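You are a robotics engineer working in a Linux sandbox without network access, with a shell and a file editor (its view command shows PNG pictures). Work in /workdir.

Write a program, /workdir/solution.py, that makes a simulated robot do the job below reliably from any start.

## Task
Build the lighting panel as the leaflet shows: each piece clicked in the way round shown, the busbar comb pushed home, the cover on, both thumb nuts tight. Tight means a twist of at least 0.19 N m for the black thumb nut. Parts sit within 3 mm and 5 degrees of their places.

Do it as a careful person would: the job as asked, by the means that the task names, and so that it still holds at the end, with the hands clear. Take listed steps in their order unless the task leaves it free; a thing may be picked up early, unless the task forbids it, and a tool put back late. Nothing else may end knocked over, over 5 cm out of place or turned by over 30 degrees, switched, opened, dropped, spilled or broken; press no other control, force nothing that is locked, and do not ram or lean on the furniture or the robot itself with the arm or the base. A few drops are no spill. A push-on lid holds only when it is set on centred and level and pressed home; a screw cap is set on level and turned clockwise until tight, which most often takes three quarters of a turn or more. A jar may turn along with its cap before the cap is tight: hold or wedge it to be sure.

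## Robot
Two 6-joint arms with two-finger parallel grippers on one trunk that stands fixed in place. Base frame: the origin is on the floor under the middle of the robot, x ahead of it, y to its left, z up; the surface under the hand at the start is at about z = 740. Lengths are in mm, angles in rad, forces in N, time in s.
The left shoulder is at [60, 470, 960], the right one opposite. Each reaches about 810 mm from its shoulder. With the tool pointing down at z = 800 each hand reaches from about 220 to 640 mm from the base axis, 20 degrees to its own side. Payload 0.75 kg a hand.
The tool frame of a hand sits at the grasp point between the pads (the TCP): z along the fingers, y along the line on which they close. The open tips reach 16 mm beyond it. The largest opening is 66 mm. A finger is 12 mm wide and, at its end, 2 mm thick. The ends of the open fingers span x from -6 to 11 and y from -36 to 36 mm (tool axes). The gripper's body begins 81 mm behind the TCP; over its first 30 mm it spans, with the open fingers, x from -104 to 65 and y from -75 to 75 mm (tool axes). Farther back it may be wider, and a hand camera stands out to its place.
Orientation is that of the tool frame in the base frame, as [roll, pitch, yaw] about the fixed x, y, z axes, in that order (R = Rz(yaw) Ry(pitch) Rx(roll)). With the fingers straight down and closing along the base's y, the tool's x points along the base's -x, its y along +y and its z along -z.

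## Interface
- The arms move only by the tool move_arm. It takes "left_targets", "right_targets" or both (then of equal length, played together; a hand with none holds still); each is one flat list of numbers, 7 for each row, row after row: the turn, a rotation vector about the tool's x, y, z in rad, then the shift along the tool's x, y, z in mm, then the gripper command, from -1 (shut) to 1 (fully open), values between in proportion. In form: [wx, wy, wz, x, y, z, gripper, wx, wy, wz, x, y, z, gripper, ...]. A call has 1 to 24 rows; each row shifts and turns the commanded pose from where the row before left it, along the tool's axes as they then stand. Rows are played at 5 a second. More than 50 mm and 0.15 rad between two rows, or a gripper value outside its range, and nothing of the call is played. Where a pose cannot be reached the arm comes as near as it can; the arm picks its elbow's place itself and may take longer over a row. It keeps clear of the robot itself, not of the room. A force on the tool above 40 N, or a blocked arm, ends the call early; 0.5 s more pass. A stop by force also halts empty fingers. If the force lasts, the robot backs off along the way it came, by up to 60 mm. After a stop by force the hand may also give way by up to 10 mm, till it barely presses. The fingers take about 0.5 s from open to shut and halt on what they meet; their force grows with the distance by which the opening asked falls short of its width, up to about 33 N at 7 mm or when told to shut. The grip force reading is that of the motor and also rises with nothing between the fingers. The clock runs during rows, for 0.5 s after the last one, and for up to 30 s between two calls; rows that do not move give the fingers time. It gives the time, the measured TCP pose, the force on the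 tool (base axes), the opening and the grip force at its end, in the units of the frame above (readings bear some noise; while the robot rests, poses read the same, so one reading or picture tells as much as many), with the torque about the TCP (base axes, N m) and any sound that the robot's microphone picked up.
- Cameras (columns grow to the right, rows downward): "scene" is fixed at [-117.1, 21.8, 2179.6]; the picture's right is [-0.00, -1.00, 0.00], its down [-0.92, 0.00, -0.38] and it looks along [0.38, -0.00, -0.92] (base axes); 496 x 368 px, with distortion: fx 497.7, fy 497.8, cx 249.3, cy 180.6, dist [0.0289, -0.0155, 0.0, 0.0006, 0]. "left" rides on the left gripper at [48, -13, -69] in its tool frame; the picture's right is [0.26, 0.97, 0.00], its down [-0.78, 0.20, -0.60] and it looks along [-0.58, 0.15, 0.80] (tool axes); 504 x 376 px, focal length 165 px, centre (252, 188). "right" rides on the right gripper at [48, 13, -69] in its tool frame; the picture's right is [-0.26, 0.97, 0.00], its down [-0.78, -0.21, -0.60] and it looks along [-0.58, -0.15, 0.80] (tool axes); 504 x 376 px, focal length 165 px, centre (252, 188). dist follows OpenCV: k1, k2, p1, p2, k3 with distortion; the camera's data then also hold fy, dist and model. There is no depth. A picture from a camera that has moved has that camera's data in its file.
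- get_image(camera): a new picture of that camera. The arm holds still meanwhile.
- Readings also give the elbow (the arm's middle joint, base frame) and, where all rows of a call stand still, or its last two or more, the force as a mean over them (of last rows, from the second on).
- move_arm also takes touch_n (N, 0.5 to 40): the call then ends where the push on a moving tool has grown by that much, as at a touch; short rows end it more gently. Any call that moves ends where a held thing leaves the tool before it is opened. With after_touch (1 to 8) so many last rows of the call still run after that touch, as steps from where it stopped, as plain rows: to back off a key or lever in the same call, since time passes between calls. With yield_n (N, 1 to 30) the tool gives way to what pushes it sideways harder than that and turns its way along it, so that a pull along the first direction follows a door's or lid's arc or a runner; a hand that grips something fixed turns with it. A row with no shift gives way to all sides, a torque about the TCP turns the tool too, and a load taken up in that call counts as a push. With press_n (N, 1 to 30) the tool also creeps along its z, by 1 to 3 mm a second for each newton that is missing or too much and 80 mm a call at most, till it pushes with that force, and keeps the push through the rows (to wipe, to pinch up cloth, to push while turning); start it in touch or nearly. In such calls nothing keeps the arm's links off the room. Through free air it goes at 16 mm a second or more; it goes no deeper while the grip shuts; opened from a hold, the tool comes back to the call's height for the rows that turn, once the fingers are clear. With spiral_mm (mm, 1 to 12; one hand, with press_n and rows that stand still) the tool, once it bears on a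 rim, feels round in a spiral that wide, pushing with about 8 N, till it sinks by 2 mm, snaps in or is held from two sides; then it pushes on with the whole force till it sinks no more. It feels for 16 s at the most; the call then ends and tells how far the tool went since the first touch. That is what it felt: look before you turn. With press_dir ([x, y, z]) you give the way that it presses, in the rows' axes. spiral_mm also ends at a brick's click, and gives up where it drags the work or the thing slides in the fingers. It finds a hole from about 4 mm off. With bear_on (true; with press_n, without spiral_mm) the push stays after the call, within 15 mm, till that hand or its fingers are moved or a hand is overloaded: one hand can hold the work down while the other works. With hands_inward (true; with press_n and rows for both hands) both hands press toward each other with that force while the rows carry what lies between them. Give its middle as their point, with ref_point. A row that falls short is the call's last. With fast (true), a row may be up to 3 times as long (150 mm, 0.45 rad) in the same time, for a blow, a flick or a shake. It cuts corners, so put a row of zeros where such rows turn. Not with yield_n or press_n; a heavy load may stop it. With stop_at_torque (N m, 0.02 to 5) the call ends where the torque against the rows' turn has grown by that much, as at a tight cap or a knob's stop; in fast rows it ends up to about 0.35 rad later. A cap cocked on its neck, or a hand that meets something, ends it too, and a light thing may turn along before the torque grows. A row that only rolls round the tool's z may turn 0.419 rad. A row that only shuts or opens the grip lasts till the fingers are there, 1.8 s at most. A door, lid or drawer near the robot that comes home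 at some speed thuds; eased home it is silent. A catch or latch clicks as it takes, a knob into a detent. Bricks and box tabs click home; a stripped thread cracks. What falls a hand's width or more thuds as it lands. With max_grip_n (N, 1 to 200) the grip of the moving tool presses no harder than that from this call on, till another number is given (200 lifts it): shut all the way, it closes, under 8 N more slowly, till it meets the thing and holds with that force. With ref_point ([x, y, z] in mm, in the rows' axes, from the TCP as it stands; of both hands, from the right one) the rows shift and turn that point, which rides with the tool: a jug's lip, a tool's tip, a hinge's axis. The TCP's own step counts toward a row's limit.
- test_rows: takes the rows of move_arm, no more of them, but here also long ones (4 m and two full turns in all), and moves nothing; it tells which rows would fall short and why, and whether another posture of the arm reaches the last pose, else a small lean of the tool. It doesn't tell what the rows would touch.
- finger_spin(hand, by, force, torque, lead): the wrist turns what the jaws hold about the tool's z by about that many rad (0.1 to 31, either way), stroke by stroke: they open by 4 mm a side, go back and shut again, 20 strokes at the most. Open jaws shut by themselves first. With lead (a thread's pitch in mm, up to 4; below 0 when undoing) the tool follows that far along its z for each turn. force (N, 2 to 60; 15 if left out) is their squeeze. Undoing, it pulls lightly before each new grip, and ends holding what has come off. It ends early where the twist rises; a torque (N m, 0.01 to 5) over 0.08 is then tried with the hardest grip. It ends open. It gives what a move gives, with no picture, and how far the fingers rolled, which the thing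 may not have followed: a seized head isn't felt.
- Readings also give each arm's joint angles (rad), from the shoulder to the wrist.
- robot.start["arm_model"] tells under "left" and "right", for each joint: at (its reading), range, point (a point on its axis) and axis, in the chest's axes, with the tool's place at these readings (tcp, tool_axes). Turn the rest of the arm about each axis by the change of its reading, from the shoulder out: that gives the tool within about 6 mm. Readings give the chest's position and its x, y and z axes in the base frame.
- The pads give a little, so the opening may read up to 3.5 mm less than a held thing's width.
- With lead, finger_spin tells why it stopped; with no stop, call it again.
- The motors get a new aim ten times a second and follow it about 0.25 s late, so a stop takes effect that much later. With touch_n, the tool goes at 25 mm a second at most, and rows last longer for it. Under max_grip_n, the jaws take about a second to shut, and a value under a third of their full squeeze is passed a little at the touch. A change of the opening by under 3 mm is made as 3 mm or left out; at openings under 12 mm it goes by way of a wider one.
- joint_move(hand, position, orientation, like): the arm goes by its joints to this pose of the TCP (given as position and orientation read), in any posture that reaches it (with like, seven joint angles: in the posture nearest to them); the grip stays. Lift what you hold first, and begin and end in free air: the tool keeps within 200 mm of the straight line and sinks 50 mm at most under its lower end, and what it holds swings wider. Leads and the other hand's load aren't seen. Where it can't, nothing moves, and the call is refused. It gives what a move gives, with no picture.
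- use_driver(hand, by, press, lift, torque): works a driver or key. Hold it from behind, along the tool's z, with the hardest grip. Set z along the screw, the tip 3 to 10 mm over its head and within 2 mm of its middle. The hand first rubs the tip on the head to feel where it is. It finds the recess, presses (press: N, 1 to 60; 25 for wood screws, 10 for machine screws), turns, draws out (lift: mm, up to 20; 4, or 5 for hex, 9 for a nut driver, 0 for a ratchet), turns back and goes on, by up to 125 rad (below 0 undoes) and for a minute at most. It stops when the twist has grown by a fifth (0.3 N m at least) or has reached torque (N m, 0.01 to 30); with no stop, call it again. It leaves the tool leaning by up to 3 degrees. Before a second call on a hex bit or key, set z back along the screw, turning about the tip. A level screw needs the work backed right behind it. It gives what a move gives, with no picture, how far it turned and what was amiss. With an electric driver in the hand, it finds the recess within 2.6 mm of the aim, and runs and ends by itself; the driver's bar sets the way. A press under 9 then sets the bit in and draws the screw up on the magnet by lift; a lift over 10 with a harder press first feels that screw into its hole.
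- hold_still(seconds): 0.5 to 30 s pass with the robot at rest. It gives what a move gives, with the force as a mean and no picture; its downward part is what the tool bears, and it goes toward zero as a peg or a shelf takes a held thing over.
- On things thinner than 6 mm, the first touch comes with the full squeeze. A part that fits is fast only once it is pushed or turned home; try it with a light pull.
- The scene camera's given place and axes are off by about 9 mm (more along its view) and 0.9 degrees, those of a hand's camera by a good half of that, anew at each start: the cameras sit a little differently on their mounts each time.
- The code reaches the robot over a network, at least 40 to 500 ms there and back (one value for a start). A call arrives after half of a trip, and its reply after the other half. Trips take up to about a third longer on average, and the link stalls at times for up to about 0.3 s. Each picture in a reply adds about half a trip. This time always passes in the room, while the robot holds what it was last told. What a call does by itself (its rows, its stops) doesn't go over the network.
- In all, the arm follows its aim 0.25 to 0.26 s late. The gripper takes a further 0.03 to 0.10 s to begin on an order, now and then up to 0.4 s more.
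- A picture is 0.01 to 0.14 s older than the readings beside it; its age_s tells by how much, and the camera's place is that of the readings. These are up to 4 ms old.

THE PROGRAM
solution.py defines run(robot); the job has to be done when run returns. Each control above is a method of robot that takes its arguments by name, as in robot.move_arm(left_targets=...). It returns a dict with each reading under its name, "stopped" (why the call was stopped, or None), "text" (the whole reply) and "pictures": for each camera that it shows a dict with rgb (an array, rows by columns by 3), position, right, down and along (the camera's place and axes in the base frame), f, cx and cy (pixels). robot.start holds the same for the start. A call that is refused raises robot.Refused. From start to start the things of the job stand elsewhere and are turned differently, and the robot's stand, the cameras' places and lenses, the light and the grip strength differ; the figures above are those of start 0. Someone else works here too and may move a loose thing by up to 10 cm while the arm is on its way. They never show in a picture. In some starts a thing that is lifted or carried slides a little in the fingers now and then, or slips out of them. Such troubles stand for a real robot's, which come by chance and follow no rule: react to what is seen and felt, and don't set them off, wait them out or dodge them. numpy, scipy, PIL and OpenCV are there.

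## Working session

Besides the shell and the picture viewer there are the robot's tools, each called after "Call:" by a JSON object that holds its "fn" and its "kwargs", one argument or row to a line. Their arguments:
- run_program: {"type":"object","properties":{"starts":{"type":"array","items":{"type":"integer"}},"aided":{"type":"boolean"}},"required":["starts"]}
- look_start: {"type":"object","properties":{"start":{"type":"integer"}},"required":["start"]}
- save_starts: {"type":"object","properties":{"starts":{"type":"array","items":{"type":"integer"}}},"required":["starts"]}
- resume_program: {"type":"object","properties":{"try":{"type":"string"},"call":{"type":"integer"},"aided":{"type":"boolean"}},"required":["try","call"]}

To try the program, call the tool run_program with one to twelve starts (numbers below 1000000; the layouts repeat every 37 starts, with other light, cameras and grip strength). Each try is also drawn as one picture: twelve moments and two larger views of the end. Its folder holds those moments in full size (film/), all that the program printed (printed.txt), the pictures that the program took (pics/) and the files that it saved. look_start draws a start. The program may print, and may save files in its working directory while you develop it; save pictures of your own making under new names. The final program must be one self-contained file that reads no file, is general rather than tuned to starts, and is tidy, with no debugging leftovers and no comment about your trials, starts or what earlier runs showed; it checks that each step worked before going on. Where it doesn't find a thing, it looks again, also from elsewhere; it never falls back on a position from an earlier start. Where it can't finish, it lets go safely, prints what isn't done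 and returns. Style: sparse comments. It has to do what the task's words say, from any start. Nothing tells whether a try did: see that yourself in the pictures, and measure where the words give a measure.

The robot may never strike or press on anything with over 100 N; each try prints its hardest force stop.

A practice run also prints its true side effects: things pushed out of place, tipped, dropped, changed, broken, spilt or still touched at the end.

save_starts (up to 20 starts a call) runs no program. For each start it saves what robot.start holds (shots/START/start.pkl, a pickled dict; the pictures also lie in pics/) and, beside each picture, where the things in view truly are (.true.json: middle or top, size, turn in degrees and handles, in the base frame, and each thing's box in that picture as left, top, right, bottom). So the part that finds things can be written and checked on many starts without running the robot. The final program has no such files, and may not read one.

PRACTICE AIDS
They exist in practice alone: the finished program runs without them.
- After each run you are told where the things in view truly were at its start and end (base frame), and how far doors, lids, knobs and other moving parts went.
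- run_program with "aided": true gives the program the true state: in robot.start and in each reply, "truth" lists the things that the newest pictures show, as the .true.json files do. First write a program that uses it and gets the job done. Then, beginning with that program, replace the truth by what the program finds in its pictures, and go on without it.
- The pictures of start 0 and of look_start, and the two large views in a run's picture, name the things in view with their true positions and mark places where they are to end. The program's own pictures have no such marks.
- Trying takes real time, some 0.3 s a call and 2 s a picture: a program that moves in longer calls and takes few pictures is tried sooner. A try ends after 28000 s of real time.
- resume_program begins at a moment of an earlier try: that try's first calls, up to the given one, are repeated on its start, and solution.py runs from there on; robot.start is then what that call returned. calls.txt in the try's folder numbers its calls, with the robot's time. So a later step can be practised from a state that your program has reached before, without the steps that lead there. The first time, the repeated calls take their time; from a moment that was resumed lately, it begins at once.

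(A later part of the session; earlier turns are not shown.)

```bash
cd /workdir; cat src/10_geom.py src/20_shape.py src/40_view.py
```

```text
"""Builds the lighting panel: two bars, ten rail pieces, the comb, the cover and two thumb nuts."""
import itertools

import cv2
import numpy as np
from scipy.spatial.transform import Rotation

DEG = np.pi / 180
TABLE = 740.0
HANDS = ('left', 'right')
X, Y, Z = np.eye(3)


# ---------------------------------------------------------------- poses

def rot(v):
    a = float(np.sqrt(v[0] * v[0] + v[1] * v[1] + v[2] * v[2]))
    if a < 1e-12:
        return np.eye(3)
    k = np.array([[0, -v[2], v[1]], [v[2], 0, -v[0]], [-v[1], v[0], 0]]) / a
    return np.eye(3) + np.sin(a) * k + (1 - np.cos(a)) * k @ k


def rotvec(R):
    return Rotation.from_matrix(R[:3, :3]).as_rotvec()


def frame(R=None, p=(0, 0, 0)):
    M = np.eye(4)
    if R is not None:
        M[:3, :3] = R
    M[:3, 3] = p
    return M


def inv(M):
    return frame(M[:3, :3].T, -M[:3, :3].T @ M[:3, 3])


def apply(M, pts):
    return np.asarray(pts, float) @ M[:3, :3].T + M[:3, 3]


def shifted(M, d):
    return frame(M[:3, :3], M[:3, 3] + d)


def twisted(M, t, about):
    """M turned by t[3:] about a point and shifted by t[:3], both in the outer axes."""
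    R = rot(t[3:])
    return frame(R @ M[:3, :3], about + R @ (M[:3, 3] - about) + t[:3])


def gap(A, B, point=(0, 0, 0)):
    """The twist, about a point that rides with A, which takes A to B."""
    return np.r_[apply(B, point) - apply(A, point), rotvec(B[:3, :3] @ A[:3, :3].T)]


def carry(src, dst):
    """Matrix that restates a twist about src as a twist about dst."""
    r = np.asarray(dst) - src
    A = np.eye(6)
    A[:3, 3:] = [[0, r[2], -r[1]], [-r[2], 0, r[0]], [r[1], -r[0], 0]]
    return A


def norm(v):
    return float(np.linalg.norm(v))


def unit(v):
    return np.asarray(v, float) / max(norm(v), 1e-9)


def spread(mm, deg):
    """Covariance of a twist from its deviations in mm and degrees."""
    return np.diag(np.r_[np.ones(3) * mm, np.ones(3) * deg * DEG] ** 2)


# ---------------------------------------------------------------- shapes

CORNERS = np.array(list(itertools.product((0, 1), repeat=3)))
BOX_EDGES = np.array([(a, b) for a in range(8) for b in range(a) if bin(a ^ b).count('1') == 1])
RING = np.c_[np.cos(np.arange(17) * np.pi / 8), np.sin(np.arange(17) * np.pi / 8), np.zeros(17)]


class Shape:
    """Boxes (x0, x1, y0, y1, z0, z1, colour) and upright cylinders (x, y, radius, z0, z1, colour)."""

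    def __init__(self, boxes, cylinders=()):
        rows = list(boxes) + [(x - r, x + r, y - r, y + r, a, b, c) for x, y, r, a, b, c in cylinders]
        span = np.sort(np.array([r[:6] for r in rows], float).reshape(-1, 3, 2), axis=2)
        self.lo, self.hi = span[..., 0], span[..., 1]
        self.colour = np.array([r[6] for r in rows], float)
        self.round = np.arange(len(rows)) >= len(boxes)
        self.bounds = np.array([self.lo.min(0), self.hi.max(0)])
        self.centre = self.bounds.mean(0)
        self.radius = norm(self.bounds[1] - self.centre)
        lines = []
        for lo, hi, is_round in zip(self.lo, self.hi, self.round):
            flat = hi[2] - lo[2] < 0.5
            if is_round:
                for z in (hi[2],) if flat else (lo[2], hi[2]):
                    ring = RING * (hi[0] - lo[0]) * 0.506 + np.r_[(lo + hi)[:2] / 2, z]
                    lines += list(zip(ring[:-1], ring[1:]))
            else:
                lines += [e for e in (lo + CORNERS * (hi - lo))[BOX_EDGES] if not flat or e[:, 2].min() == hi[2]]
        self.lines = np.array(lines)

    def segments(self, eye):
        """Its edges, with the outlines that the cylinders show to this eye."""
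        lines = [self.lines]
        for lo, hi in zip(self.lo[self.round], self.hi[self.round]):
            mid, r = (lo + hi)[:2] / 2, (hi[0] - lo[0]) / 2
            d = eye[:2] - mid
            turn = np.arccos(min(1.0, r / max(norm(d), 1e-6)))
            for a in np.arctan2(d[1], d[0]) + np.array([turn, -turn]):
                p = mid + r * np.array([np.cos(a), np.sin(a)])
                lines.append([[np.r_[p, lo[2]], np.r_[p, hi[2]]]])
        return np.concatenate(lines)

    def hit(self, eye, rays):
        """Depth, colour and normal where the rays first meet it."""
        rays = np.where(np.abs(rays) < 1e-7, 1e-7, rays).astype(np.float32)
        near, far = [], []
        for k in range(3):
            a = np.outer(1 / rays[:, k], (self.lo[:, k] - eye[k]).astype(np.float32))
            b = np.outer(1 / rays[:, k], (self.hi[:, k] - eye[k]).astype(np.float32))
            near.append(np.minimum(a, b))
            far.append(np.maximum(a, b))
        if self.round.any():
            c = (self.lo + self.hi)[self.round, :2] / 2 - eye[:2]
            r = (self.hi - self.lo)[self.round, 0] / 2
            a = (rays[:, :2] ** 2).sum(1)[:, None]
            b = rays[:, :2] @ c.T
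            disc = b * b - a * ((c * c).sum(1) - r * r)
            root = np.sqrt(np.maximum(disc, 0))
            near[0][:, self.round] = near[1][:, self.round] = np.where(disc > 0, (b - root) / a, np.inf)
            far[0][:, self.round] = far[1][:, self.round] = (b + root) / a
        t = np.maximum(np.maximum(near[0], near[1]), near[2])
        t[(t > np.minimum(np.minimum(far[0], far[1]), far[2])) | (t < 0)] = np.inf
        i, k = np.arange(len(rays)), t.argmin(1)
        axis = np.argmax([n[i, k] for n in near], axis=0)
        return t[i, k], self.colour[k], -np.eye(3)[axis] * np.sign(rays)

    def distance(self, pts):
        """Distance from the points to it; negative inside."""
        d = np.abs(pts[:, None] - (self.lo + self.hi) / 2) - (self.hi - self.lo) / 2
        if self.round.any():
            r = (self.hi - self.lo)[self.round, 0] / 2
            d[:, self.round, 0] = np.hypot(d[:, self.round, 0] + r, d[:, self.round, 1] + r) - r
            d[:, self.round, 1] = -1e3
        return (np.sqrt((np.maximum(d, 0) ** 2).sum(2)) + np.minimum(d.max(2), 0)).min(1)


WOOD = np.array([200.0, 168, 122])


def cast(things, eye, rays):
    """Depth, expected colour and index of what the rays meet among (shape, pose) pairs; -1 is the bench."""
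    depth = np.where(rays[:, 2] < -1e-6, (TABLE - eye[2]) / np.minimum(rays[:, 2], -1e-6), 1e6)
    colour = np.tile(WOOD, (len(rays), 1))
    owner = np.full(len(rays), -1)
    length = np.linalg.norm(rays, axis=1)
    for k, (shape, pose) in enumerate(things):
        c = apply(pose, shape.centre) - eye
        near = np.flatnonzero(c @ c - np.maximum(rays @ c / length, 0) ** 2 < shape.radius ** 2)
        if not len(near):
            continue
        t, col, normal = shape.hit((eye - pose[:3, 3]) @ pose[:3, :3], rays[near] @ pose[:3, :3])
        up = (normal @ pose[2, :3])[:, None]
        col = col * (np.array([0.68, 0.65, 0.6]) + np.where(up > 0, up * [0.32, 0.35, 0.4], up * 0.2))
        first = t < depth[near]
        near = near[first]
        depth[near], colour[near], owner[near] = t[first], col[first], k
    return depth, colour, owner


# ---------------------------------------------------------------- pictures

TINT = np.array([[1 / 3, 1 / 3, 1 / 3], [0.6, 0, -0.6], [-0.45, 0.9, -0.45]], np.float32)


class View:
    """A picture without distortion, the pose of its camera and the pixels that the robot hides."""

    def __init__(self, picture, pose, hand=None):
        self.pose, self.hand, self.f = pose, hand, float(picture['f'])
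        self.centre = np.array([picture['cx'] - 0.5, picture['cy'] - 0.5])
        rgb = np.asarray(picture['rgb'])
        if picture.get('dist') is not None:
            K = np.array([[self.f, 0, self.centre[0]], [0, picture.get('fy', self.f), self.centre[1]], [0, 0, 1]])
            K2 = K.copy()
            K2[1, 1] = self.f
            maps = cv2.initUndistortRectifyMap(K, np.array(picture['dist'], float), None, K2, rgb.shape[1::-1], cv2.CV_32FC1)
            rgb = cv2.remap(rgb, *maps, cv2.INTER_CUBIC, borderMode=cv2.BORDER_REPLICATE)
        self.raw = rgb.astype(np.float32)
        self.size = np.array(rgb.shape[1::-1])
        self.hidden = np.zeros(rgb.shape[:2], np.uint8)
        self.balance(np.ones(3))

    def balance(self, gain):
        self.rgb = self.raw * np.float32(gain)
        self.tint = cv2.GaussianBlur(self.rgb @ TINT.T, (0, 0), 0.6)

    def project(self, pts):
        q = (pts - self.pose[:3, 3]) @ self.pose[:3, :3]
        return q[..., :2] / np.maximum(q[..., 2:], 1.0) * self.f + self.centre, q[..., 2]

    def rays(self, px):
        return np.c_[(px - self.centre) / self.f, np.ones(len(px))] @ self.pose[:3, :3].T

    def on_plane(self, px, z):
        r = self.rays(np.atleast_2d(px))
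        return self.pose[:3, 3] + r * ((z - self.pose[2, 3]) / np.minimum(r[:, 2:], -1e-3))

    def free(self, px, margin=2):
        inside = ((px >= margin) & (px < self.size - 1 - margin)).all(-1)
        i = np.rint(np.clip(px, 0, self.size - 1)).astype(int)
        return inside & (self.hidden[i[..., 1], i[..., 0]] == 0)

    def sample(self, px, image=None):
        px = np.asarray(px, np.float32)
        flat = px.reshape(-1, 2)
        grid = np.resize(flat, (-(-len(flat) // 512) or 1, 512, 2))
        out = cv2.remap(self.rgb if image is None else image, grid, None, cv2.INTER_LINEAR, borderMode=cv2.BORDER_REPLICATE)
        return out.reshape(-1, *out.shape[2:])[:len(flat)].reshape(*px.shape[:-1], *out.shape[2:])


class Edges:
    """Points along the edges that one thing should show in a view, with the step in colour across each."""

    def __init__(self, view, shape, pose, others=(), step=2.5):
        eye, R = view.pose[:3, 3], view.pose[:3, :3]
        lines = apply(pose, shape.segments(apply(inv(pose), eye)))
        a, b = (lines[:, 0] - eye) @ R, (lines[:, 1] - eye) @ R
        lo, hi = np.zeros(len(a)), np.ones(len(a))
        w, h = view.size / 2 / view.f + 0.02
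        for plane in ([1, 0, w], [-1, 0, w], [0, 1, h], [0, -1, h]):
            da, db = a @ plane, b @ plane
            cut = da / np.where(da == db, 1e-9, da - db)
            lo = np.where(da < 0, np.where(db < 0, 2, np.maximum(lo, cut)), lo)
            hi = np.where(db < 0, np.minimum(hi, cut), hi)
        k = np.flatnonzero(hi > lo)
        za, zb = (np.maximum(a[k, 2] + s[k] * (b - a)[k, 2], 1) for s in (lo, hi))
        pa, pb = ((a[k] + s[k, None] * (b - a)[k])[:, :2] / z[:, None] * view.f for s, z in ((lo, za), (hi, zb)))
        length = np.linalg.norm(pb - pa, axis=1)
        count = np.where(length > 0.5, np.maximum(np.rint(length / step), 1), 0).astype(int)
        j = np.repeat(np.arange(len(k)), count)
        s = (np.arange(len(j)) - np.repeat(np.cumsum(count) - count, count) + 0.5) / count[j]
        px = pa[j] + s[:, None] * (pb - pa)[j] + view.centre
        keep = view.free(px)
        j, s, px = j[keep], s[keep], px[keep]
        line = k[j]
        along = lo[line] + (hi - lo)[line] * s * za[j] / (s * za[j] + (1 - s) * zb[j])
        pts = lines[line, 0] + along[:, None] * (lines[line, 1] - lines[line, 0])
        normal = (pb - pa)[j] @ [[0, 1], [-1, 0]] / length[j, None]
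        z = (pts - eye) @ R[:, 2]
        things = [(shape, pose), *others]
        seen = np.flatnonzero(cast(things, eye, view.rays(px))[0] > z - 0.4)
        sides = cast(things, eye, view.rays(np.r_[px[seen] + 1.1 * normal[seen], px[seen] - 1.1 * normal[seen]]))
        plus, minus = sides[1].reshape(2, -1, 3)
        jump = (plus - minus) @ TINT.T
        strong = np.linalg.norm(jump, axis=1) > 14
        i = seen[strong]
        self.view, self.pts, self.px, self.normal = view, pts[i], px[i], normal[i]
        self.line, self.along = line[i], along[i]
        self.contrast = np.linalg.norm(jump[strong], axis=1)
        self.jump = jump[strong] / self.contrast[:, None]
        self.weight = np.minimum(length[j] / count[j] / 2.5, step / 2.5)[i] * np.minimum(self.contrast / 45, 1)
        self.weight *= np.where(self.pts[:, 2] < TABLE + 1.0, 0.5, 1)
        self.centre = apply(pose, shape.centre)
        m = np.c_[self.normal * view.f, -((self.px - view.centre) * self.normal).sum(1)] / z[i, None] @ R.T
        self.J = np.c_[m, np.cross(self.pts - self.centre, m)]

    def rate(self, d):
        """From slopes of the tint across the edges: their size the expected way, and their likeness (0 to 1)."""
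        g = np.einsum('n...c,nc->n...', d, self.jump)
        side = np.sqrt(np.maximum((d * d).sum(-1) - g * g, 0))
        s = np.maximum(g - 0.5 * side - 1.5, 0)
        return g, s / (s + (3 + 0.1 * self.contrast).reshape(-1, *[1] * (g.ndim - 1)))

    def scan(self, reach):
        """Finds the likely edges within reach (pixels) of each point."""
        offsets = np.arange(-reach - 2, reach + 3.0)
        px = self.px[:, None] + offsets[:, None] * self.normal[:, None]
        t = self.view.sample(px, self.view.tint)
        g, like = self.rate(t[:, 2:] - t[:, :-2])
        mid = g[:, 1:-1]
        peak = (mid >= g[:, :-2]) & (mid > g[:, 2:]) & self.view.free(px[:, 2:-2], 1)
        self.like = like[:, 1:-1] * peak
        best = np.argsort(-self.like, axis=1)[:, :4]
        sub = 0.5 * (g[:, :-2] - g[:, 2:]) / np.minimum(g[:, :-2] - 2 * mid + g[:, 2:], -1e-6)
        self.found = np.take_along_axis(offsets[2:-2] + np.clip(sub, -0.5, 0.5), best, 1)
        self.sure = np.take_along_axis(self.like, best, 1)

    def match(self, twist, scale):
        """Residual and weight of the best candidate of each point after this twist."""
        r = self.found - (self.J @ twist)[:, None]
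        w = self.sure * np.exp(-0.5 * (r / scale) ** 2)
        i, k = np.arange(len(r)), w.argmax(1)
        return r[i, k], w[i, k] * self.weight

    def settle(self, twist, prior, bias, scales):
        """Robust least squares from a first twist; prior is an information matrix about -bias."""
        for scale in scales:
            r, w = self.match(twist, scale)
            H = self.J.T @ (self.J * (w / (2 * scale * scale))[:, None])
            twist = twist + np.linalg.solve(H + prior, self.J.T @ (w * r) / (2 * scale * scale) - prior @ (twist + bias))
        return twist, H


class Fit:
    """The pose that best lays a shape's edges on a picture, from a guess with covariance cov about its centre."""

    def __init__(self, view, shape, pose, cov, others=()):
        cov = cov + spread(0.02, 0.02)
        prior, root = np.linalg.inv(cov), np.linalg.cholesky(cov)
        self.pose, self.twist, self.info, self.share, self.support = pose, np.zeros(6), np.zeros((6, 6)), 0.0, 0.0
        rng = np.random.default_rng(0)
        for stage in range(4):
            e = self.edges = Edges(view, shape, self.pose, others)
            if e.weight.sum() < 3:
                self.share = self.support = 0.0
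                return
            sigma = float(np.percentile(np.linalg.norm(e.J @ root, axis=1), 80)) * (1, 0.35, 0, 0)[stage]
            reach = int(np.clip(3 * sigma + 2, 3, 30))
            e.scan(reach)
            starts = [np.zeros(6)]
            if sigma > 1:
                tries = rng.normal(size=(1500, 6)) @ root.T * (1.15, 0.4)[stage]
                blur = cv2.GaussianBlur(e.like.astype(np.float32), (2 * reach + 1, 1), max(0.8, sigma / 4), borderType=0)
                i = np.arange(0, len(e.J), 1 + len(e.J) // 400)
                at = np.clip(np.rint(e.J[i] @ tries.T).astype(int) + reach, 0, 2 * reach)
                starts += list(tries[np.argsort(-(e.weight[i] @ blur[i[:, None], at]))[:8]])
            scales = np.r_[np.geomspace(max(1.2, sigma / 3), 0.8, 5), 0.7, 0.7]
            results = []
            for t in starts:
                t, H = e.settle(t, prior, self.twist, scales)
                results.append((e.match(t, 0.9)[1].sum() - 0.3 * (t + self.twist) @ prior @ (t + self.twist), t, H))
            _, t, self.info = max(results, key=lambda r: r[0])
            self.pose = twisted(self.pose, t, e.centre)
            self.twist = gap(pose, self.pose, shape.centre)
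            self.support = float(e.match(t, 0.9)[1].sum())
            self.share = self.support / e.weight.sum()
            if sigma <= 1 and np.abs(e.J @ t).max() < 0.8:
                break
        self.strain = float(self.twist @ prior @ self.twist)


def sweep(view, shape, poses, radius, others=(), keep=3):
    """Slides each pose over the bench within radius; gives the best (score, pose) pairs."""
    results = []
    slopes = None
    for pose in poses:
        e = Edges(view, shape, pose, others, step=3.0)
        if e.weight.sum() < 3:
            continue
        i = np.arange(0, len(e.px), 1 + len(e.px) // 120)
        move = [view.project(e.pts[i] + d)[0] - e.px[i] for d in (X, Y)]
        scale = float(np.sqrt(np.median((move[0] ** 2 + move[1] ** 2).sum(1)) / 2))
        if slopes is None:
            blur = float(np.clip(0.035 * shape.radius * scale, 0.6, 2.5))
            smooth = cv2.GaussianBlur(view.tint, (0, 0), blur)
            slopes = [cv2.Sobel(smooth, -1, a, 1 - a, ksize=1) * (0.6 + 0.5 * blur) * (view.hidden == 0)[..., None] for a in (1, 0)]
        pitch = max(1.4 * blur / scale, radius / 12)
        grid = np.mgrid[-radius:radius + 1e-6:pitch, -radius:radius + 1e-6:pitch].reshape(2, -1).T
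        grid = grid[np.linalg.norm(grid, axis=1) <= radius * 1.1]
        px = e.px[i, None] + move[0][:, None] * grid[:, :1] + move[1][:, None] * grid[:, 1:]
        d = sum(view.sample(px, slopes[a]) * e.normal[i, a, None, None] for a in (0, 1))
        e.jump, e.contrast = e.jump[i], e.contrast[i]
        score = e.weight[i] @ (e.rate(d)[1] * view.free(px)) / (e.weight[i].sum() + 2)
        results.append((float(score.max()), shifted(pose, np.r_[grid[score.argmax()], 0])))
    return sorted(results, key=lambda r: -r[0])[:keep]
```

```bash
cd /workdir; cat dev0.py; cat tools/pm.py
```

```text
import numpy as np, pickle, os, time
from scipy.spatial.transform import Rotation as Ro
def T(R=None,p=None):
    M=np.eye(4)
    if R is not None: M[:3,:3]=R
    if p is not None: M[:3,3]=p
    return M
def rot(v): return Ro.from_rotvec(v).as_matrix()
def Rz(a): return rot([0,0,a])
def Ry(a): return rot([0,a,0])
def Rx(a): return rot([a,0,0])
D=np.pi/180
def pose(r,h): return T(Ro.from_euler('xyz',r[h+'_orientation']).as_matrix(), r[h+'_position'])
DOWN=np.diag([-1.,1,-1])
def down(yaw=0,tilt=0,roll=0): return Rz(yaw*D)@DOWN@Ry(-tilt*D)@Rx(roll*D)
SH={'left':np.array([60,470,960.]),'right':np.array([60,-470,960.])}
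L1=np.hypot(59.55,300);OFF=np.arctan2(59.55,300)
def ik(h,M,reach=600):
    W=M[:3,3]-199.8*M[:3,2]-SH[h]; d=np.linalg.norm(W)
    if d>reach or d<150: return None
    a1=np.arctan2(W[1],W[0]); e=np.arccos((d*d-L1*L1-9e4)/(600*L1))
    up=np.arctan2(np.hypot(W[0],W[1]),W[2])-np.arctan2(300*np.sin(e),L1+300*np.cos(e))
    q2=up-OFF;q4=e+OFF
    R=(Rz(a1)@Ry(q2+q4)).T@M[:3,:3]
    q=np.array([a1,q2,q4,np.arctan2(R[1,2],R[0,2]),np.arccos(np.clip(R[2,2],-1,1)),np.arctan2(R[2,1],-R[2,0])])
    if q2>1.19 or q2<-1.7 or q[4]>2.15 or q[4]<0.15 or abs(q[3])>2.9 or abs(q[5])>2.9: return None
    return q
def fk(h,q):
    R=Rz(q[0])@Ry(q[1]); p=SH[h]+R@[59.55,0,300]; R=R@Ry(q[2]); p=p+R[:,2]*300
    R=R@Rz(q[3])@Ry(q[4])@Rz(q[5]); return T(R,p+199.8*R[:,2])
def joints(r,h):
    q=np.array(r[h+'_joint angles'])[[0,1,3,4,5,6]]
    if h=='left': q[[0,3,5]]*=-1
    return q
def rows(A,B,g,step=40,ang=0.14):
    w=Ro.from_matrix(A[:3,:3].T@B[:3,:3]).as_rotvec(); d=B[:3,3]-A[:3,3]
    n=max(1,int(np.ceil(max(np.linalg.norm(w)/ang,np.linalg.norm(d)/step))))
    out=[];R=A[:3,:3]
    for i in range(n):
        out.append([*(w/n),*(R.T@d/n),g]); R=R@rot(w/n)
    return out
class Bot:
    def __init__(s,robot):
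        s.r=robot; s.last=robot.start; s.cmd={h:pose(robot.start,h) for h in('left','right')}; s.g={'left':1,'right':1}; s.log=[]; s.moves=[]; s.verbose=False
    def path(s,h,Ps,g=None,step=45,**k):
        if g is not None: s.g[h]=g
        rs=[];A=s.cmd[h]
        for B in Ps: rs+=rows(A,B,s.g[h],step); A=B
        for i in range(0,len(rs),24):
            r=s.r.move_arm(**{h+'_targets':[float(x) for q in rs[i:i+24] for x in q]},**k)
            s.last=r
            if r['stopped'] or 'out of reach' in r['text']: print('!!',r['stopped'],[l for l in r['text'].split('\n') if 'reach' in l])
        s.cmd[h]=B.copy()
        s.moves.append((h,[p.copy() for p in Ps],r))
        E=np.linalg.inv(B)@pose(r,h)
        if s.verbose: print(h,'cmd',B[:3,3].round(1),'got',r[h+'_position'],'rot err',np.degrees(Ro.from_matrix(E[:3,:3]).as_rotvec()).round(1),r['stopped'],r[h+'_ft_force'],r['time_s'])
        return r
    def go(s,h,B,**k): return s.path(h,[B],**k)
    def jpath(s,h,A,B):
        qa,qb=ik(h,A,605.8),ik(h,B,605.8)
        n=int(np.ceil(np.abs(qb-qa).max()/0.12))+1
        return [fk(h,qa+(qb-qa)*t) for t in np.linspace(0,1,n+1)[1:]]
    def jgo(s,h,B,**k): return s.path(h,s.jpath(h,s.cmd[h],B),**k)
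    def pic(s,c,tag=''):
        r=s.r.get_image(camera=c)
        s.log.append((tag,c,r,dict(s.last,pictures=None)))
        return r
    def save(s): pickle.dump(s.log,open('log.pkl','wb')); pickle.dump(s.moves,open('moves.pkl','wb'))
# parametric models for fitting
import sys; sys.path.insert(0,'/workdir')
from core import *
WHITE=(212,210,202);SLATE=(95,97,102);STEEL=(205,203,200);BLACK=(35,35,36);BLUE=(50,90,190);GREEN=(45,150,65);YELLOW=(235,180,30);RED=(200,40,35);BRASS=(205,150,40);GREY=(120,122,126);CREAM=(205,190,145);COPPER=(200,100,45)
def ring(x0,x1,y0,y1,t,z0,z1,c): return [(x0,x1,y0,y0+t,z0,z1,c),(x0,x1,y1-t,y1,z0,z1,c),(x0,x0+t,y0+t,y1-t,z0,z1,c),(x1-t,x1,y0+t,y1-t,z0,z1,c)]
P={}
P['base']=dict(hx=143,hy=98,rim=22,wall=2.5,floor=4,fx0=8,fx1=107,fy0=57,fy1=82,ft=4,fz=10,sx=108,sy0=43,sy1=54,shx=60.5,shy0=-82,shy1=-43,shz=12,gx=56,gy0=-72,gy1=-43.1,gz=15,rx=120,ry=17.5,ri=12.5,rz=11.5,wx0=-116,wx1=-108,wy=26,wz=38,tx=129,pr=7,pz=52,tr=3,tz=66,scx=125,scy=80,scr=3.5)
def base(p):
    b=[(-p.hx+1,p.hx-1,-p.hy+1,p.hy-1,0,p.floor,SLATE)]+ring(-p.hx,p.hx,-p.hy,p.hy,p.wall,0,p.rim,SLATE)
    b+=ring(-p.fx1,-p.fx0,p.fy0,p.fy1,p.ft,p.floor,p.fz,BLUE)+ring(p.fx0,p.fx1,p.fy0,p.fy1,p.ft,p.floor,p.fz,GREEN)
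    b+=[(-p.sx,p.sx,p.sy0,p.sy1,p.floor,p.floor+.2,WHITE),(-p.shx,p.shx,p.shy0,p.shy1,p.floor,p.shz,(110,112,116))]
    b+=[(s*p.gx,s*p.shx,p.gy0,p.gy1,p.shz,p.gz,(110,112,116)) for s in(-1,1)]
    b+=[(p.wx1,p.rx,s*p.ri,s*p.ry,p.rz-1,p.rz,STEEL) for s in(-1,1)]+[(p.wx1,p.rx,s*p.ri,s*(p.ri+1),p.floor,p.rz-1,STEEL) for s in(-1,1)]+[(p.wx1,p.rx,-p.ri,p.ri,p.floor,p.floor+1,STEEL),(p.wx0,p.wx1,-p.wy,p.wy,p.floor,p.wz,SLATE)]
    c=[(s*p.tx,0,p.pr,p.floor,p.pz,SLATE) for s in(-1,1)]+[(s*p.tx,0,p.tr,p.pz,p.tz,STEEL) for s in(-1,1)]+[(s*p.scx,t*p.scy,p.scr,p.floor+1,p.floor+1.4,(170,170,170)) for s in(-1,1) for t in(-1,1)]
    return Shape(b,c)
def body(w,hy,p,c=WHITE): return [(-w,w,-hy,hy,p.slz,p.sh,c),(-w,w,p.sly,hy,0,p.slz,c),(-w,w,-hy,-p.sly,0,p.slz,c)]
mod=dict(w=17.9,hy=41,sly=18,slz=6,sh=45,ny=22.5,nz=68)
P['main']=dict(mod,lx=15,ly0=-18,ly1=-7,lz=77,s0=14,s1=21.5)
def main(p,c=RED): return Shape(body(p.w,p.hy,p)+[(-p.w,p.w,-p.ny,p.ny,p.sh,p.nz,WHITE),(-p.lx,p.lx,p.ly0,p.ly1,p.nz,p.lz,c),(-p.w+.5,p.w-.5,p.s0,p.s1,p.nz,p.nz+.2,c)])
P['breaker']=dict(mod,w=8.9,lx=6,ly0=-18,ly1=-7,lz=77,s0=14,s1=21.5,k0=-16,k1=0,kx=6,scy=32,scr=4)
def breaker(p,c=BLUE): return Shape(body(p.w,p.hy,p)+[(-p.w,p.w,-p.ny,p.ny,p.sh,p.nz,WHITE),(-p.lx,p.lx,p.ly0,p.ly1,p.nz,p.lz,c),(-p.w+.5,p.w-.5,p.s0,p.s1,p.nz,p.nz+.2,c),(-p.kx,p.kx,p.k0,p.k1,p.nz,p.nz+.2,BLACK)],[(0,s*p.scy,p.scr,p.sh,p.sh+.2,(60,60,60)) for s in(-1,1)])
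P['trip']=dict(mod,lx0=-15,lx1=3,ly0=-18,ly1=-7,lz=77,s0=14,s1=21.5,bx=10,by=-12,br=3.5,bz=71)
def trip(p,c=BLACK): return Shape(body(p.w,p.hy,p)+[(-p.w,p.w,-p.ny,p.ny,p.sh,p.nz,WHITE),(p.lx0,p.lx1,p.ly0,p.ly1,p.nz,p.lz,c),(-p.w+.5,p.w-.5,p.s0,p.s1,p.nz,p.nz+.2,c)],[(p.bx,p.by,p.br,p.nz,p.bz,YELLOW)])
P['time']=dict(mod,dy=-7,dr=13,dz=71,er=10,ez=73)
def time(p): return Shape(body(p.w,p.hy,p)+[(-p.w,p.w,-p.ny,p.ny,p.sh,p.nz,WHITE)],[(0,p.dy,p.dr,p.nz,p.dz,GREY),(0,p.dy,p.er,p.dz,p.ez,WHITE)])
P['blank']=dict(mod,w=8.9,hy=32)
def blank(p): return Shape(body(p.w,p.hy,p)+[(-p.w,p.w,-p.ny,p.ny,p.sh,p.nz,WHITE)])
P['stop']=dict(w=5,hy=26,sly=18,slz=6,sh=36)
def stop(p): return Shape(body(p.w,p.hy,p,BLACK))
P['bar']=dict(hx=45,hy=8,z=15,bx=43,by=4.5,bz=24)
def bar(p,c=BLUE): return Shape([(-p.hx,p.hx,-p.hy,p.hy,0,p.z,c),(-p.bx,p.bx,-p.by,p.by,p.z,p.bz,BRASS)])
P['comb']=dict(hx=53.5,y0=-13,y1=0,z=17,pitch=18,pr=2.2,py=12,pz=9)
def comb(p): return Shape([(-p.hx,p.hx,p.y0,p.y1,0,p.z,CREAM)]+[((i-2.5)*p.pitch-p.pr,(i-2.5)*p.pitch+p.pr,p.y1,p.py,p.pz-1,p.pz+1,COPPER) for i in range(6)])
P['cover']=dict(hx=143,hy=98,z=32,t=2.5,wx=110,wy=24,hdx=45,hy0=-57,hy1=-43,hz=52,tx=129,tr=4.5)
def cover(p):
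    z=p.z-p.t
    return Shape(ring(-p.hx,p.hx,-p.hy,p.hy,p.t,0,z,WHITE)+[(-p.hx,p.hx,s*p.wy,s*p.hy,z,p.z,WHITE) for s in(-1,1)]+[(s*p.wx,s*p.hx,-p.wy,p.wy,z,p.z,WHITE) for s in(-1,1)]+[(-p.hdx,p.hdx,p.hy0,p.hy1,p.z,p.hz,GREY)],[(s*p.tx,0,p.tr,p.z,p.z+.1,(50,40,30)) for s in(-1,1)])
P['nut']=dict(r=13,z0=7,z=17,hr=7)
def nut(p): return Shape([],[(0,0,p.r,p.z0,p.z,BLACK),(0,0,p.hr,0,p.z0,BLACK)])
from types import SimpleNamespace as NS
import pickle,os
if os.path.exists('/workdir/params.pkl'):
    for k,v in pickle.load(open('/workdir/params.pkl','rb')).items(): P[k].update({a:b for a,b in v.items() if a in P[k]})
def make(n,d=None,**k): return globals()[n](NS(**(d or P[n])),**k)
def nominal(h):
    s=1 if h=='left' else -1
    R=np.array([[0.2562*s,0.9666,0],[-0.7757,0.2056*s,-0.5966],[-0.5767,0.1529*s,0.8025]]).T
    return frame(Rotation.from_matrix(R).as_matrix(),[47.7,-12.65*s,-68.5 if s>0 else -70.1])
def mount(h,x): N=nominal(h); return frame(rot(x[3:]*DEG)@N[:3,:3],N[:3,3]+x[:3])
def toolpose(r,h): return frame(Rotation.from_euler('xyz',r[h+'_orientation']).as_matrix(), r[h+'_position'])
BLADE=np.array([(8.6,2.4,15.4),(7,0,15.4),(-.9,0,15.4),(-.9,2.4,15.4),(-26,7,-54),(21,31,-52),(-24,31,-52),(17,6,-57)])
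HEEL=np.array([(x,y,z) for x,z in((19,-39),(25,-47),(25,-58),(22,-75),(-22,-75),(-22,-60)) for y in(7,30)])
def fingermask(view,M,w):
    v=np.zeros(view.hidden.shape,np.uint8)
    for s in(-1,1):
        for H in(BLADE,HEEL):
            p=(H+[0,w/2,0])*[1,s,1]; q=apply(inv(M),p); u=q[:,:2]/np.maximum(q[:,2:],2)*view.f+view.centre
            cv2.fillConvexPoly(v,cv2.convexHull(np.rint(u).astype(np.int32)),1)
    view.hidden=cv2.dilate(v,np.ones((5,5),np.uint8))
def draw(view,es,s=2,box=None):
    im=cv2.resize(np.clip(view.rgb,0,255).astype(np.uint8)[:,:,::-1],None,fx=s,fy=s,interpolation=cv2.INTER_CUBIC)
    c,_=cv2.findContours(cv2.resize(view.hidden,im.shape[1::-1],interpolation=0),0,1); cv2.drawContours(im,c,-1,(255,128,0),1)
    for e in es:
        if not len(e.px): continue
        e.scan(3); r,w=e.match(np.zeros(6),0.9)
        for p,k in zip(e.px,w/e.weight): cv2.circle(im,tuple(np.rint((p+.5)*s-.5).astype(int).tolist()),0 if s<3 else 1,(0,255,0) if k>0.3 else (0,0,255),-1)
    if box is not None: im=im[int(box[1]*s):int(box[3]*s),int(box[0]*s):int(box[2]*s)]
    return im
def tile(ims,cols,fn):
    ims=list(ims)
    while len(ims)%cols: ims.append(ims[0]*0)
    cv2.imwrite(fn,np.vstack([np.hstack(ims[k:k+cols]) for k in range(0,len(ims),cols)]))
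def ba(n,items,fixed=(),iters=5,verbose=True,sig=2.0,**kw):
    """items: [view,pose,cov,others]; refines P[n] and the poses"""
    keys=[k for k in P[n] if k not in fixed]; p0=dict(P[n])
    for it in range(iters):
        sh=make(n,**kw); shs=[make(n,dict(P[n],**{k:P[n][k]+1e-3}),**kw) for k in keys]
        H=np.eye(len(keys))/sig**2; b=-np.array([P[n][k]-p0[k] for k in keys])/sig**2; sc=max(0.7,2.0*0.6**it); shares=[]
        for itx in items:
            v,pose,cov,oth=itx; f=Fit(v,sh,pose,cov,oth); itx[1]=pose=f.pose; e=Edges(v,sh,pose,oth)
            if f.share<0.2: shares.append(0); continue
            e.scan(5); r,w=e.match(np.zeros(6),sc); eye=apply(inv(pose),v.pose[:3,3]); L0=sh.segments(eye)
            Jp=[]
            for s2 in shs:
                d=(s2.segments(eye)-L0)[e.line]*1e3; d=d[:,0]+e.along[:,None]*(d[:,1]-d[:,0]); Jp.append(((d@pose[:3,:3].T)*e.J[:,:3]).sum(1))
            Jp=np.array(Jp).T; w=w/(2*sc*sc); A=np.linalg.inv(e.J.T@(e.J*w[:,None])+np.linalg.inv(cov+spread(.02,.02))); B=Jp.T@(e.J*w[:,None])
            H+=Jp.T@(Jp*w[:,None])-B@A@B.T; b+=Jp.T@(w*r)-B@A@(e.J.T@(w*r)); shares.append(round(float(f.share),2))
        d=np.linalg.solve(H,b)
        for k,x in zip(keys,d): P[n][k]+=x
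    sd=np.sqrt(np.diag(np.linalg.inv(H)))
    if verbose: print(n,shares); print('  ',' '.join(f'{k}={P[n][k]:.1f}'+(f'(~{s:.1f})' if s>.35 else '') for k,s in zip(keys,sd)))
SH={'left':np.array([60,470,960.]),'right':np.array([60,-470,960.])}
def fk(h,q):
    R=rot(Z*q[0])@rot(Y*q[1]); p=SH[h]+R@[59.55,0,300]; R=R@rot(Y*q[2]); p=p+R[:,2]*300
    R=R@rot(Z*q[3])@rot(Y*q[4])@rot(Z*q[5]); return frame(R,p+199.8*R[:,2])
def joints(r,h):
    import dev0
    M=toolpose(r,h); q=np.array(r[h+'_joint angles'])[[0,1,3,4,5,6]]
    if h=='left': q[[0,3,5]]*=-1
    return q
def resting(shape,R,xy):
    c=shape.bounds[0]+CORNERS*(shape.bounds[1]-shape.bounds[0]); z=(c@R.T)[:,2].min(); m=R@shape.centre
    return frame(R,[xy[0]-m[0],xy[1]-m[1],TABLE-z])
```

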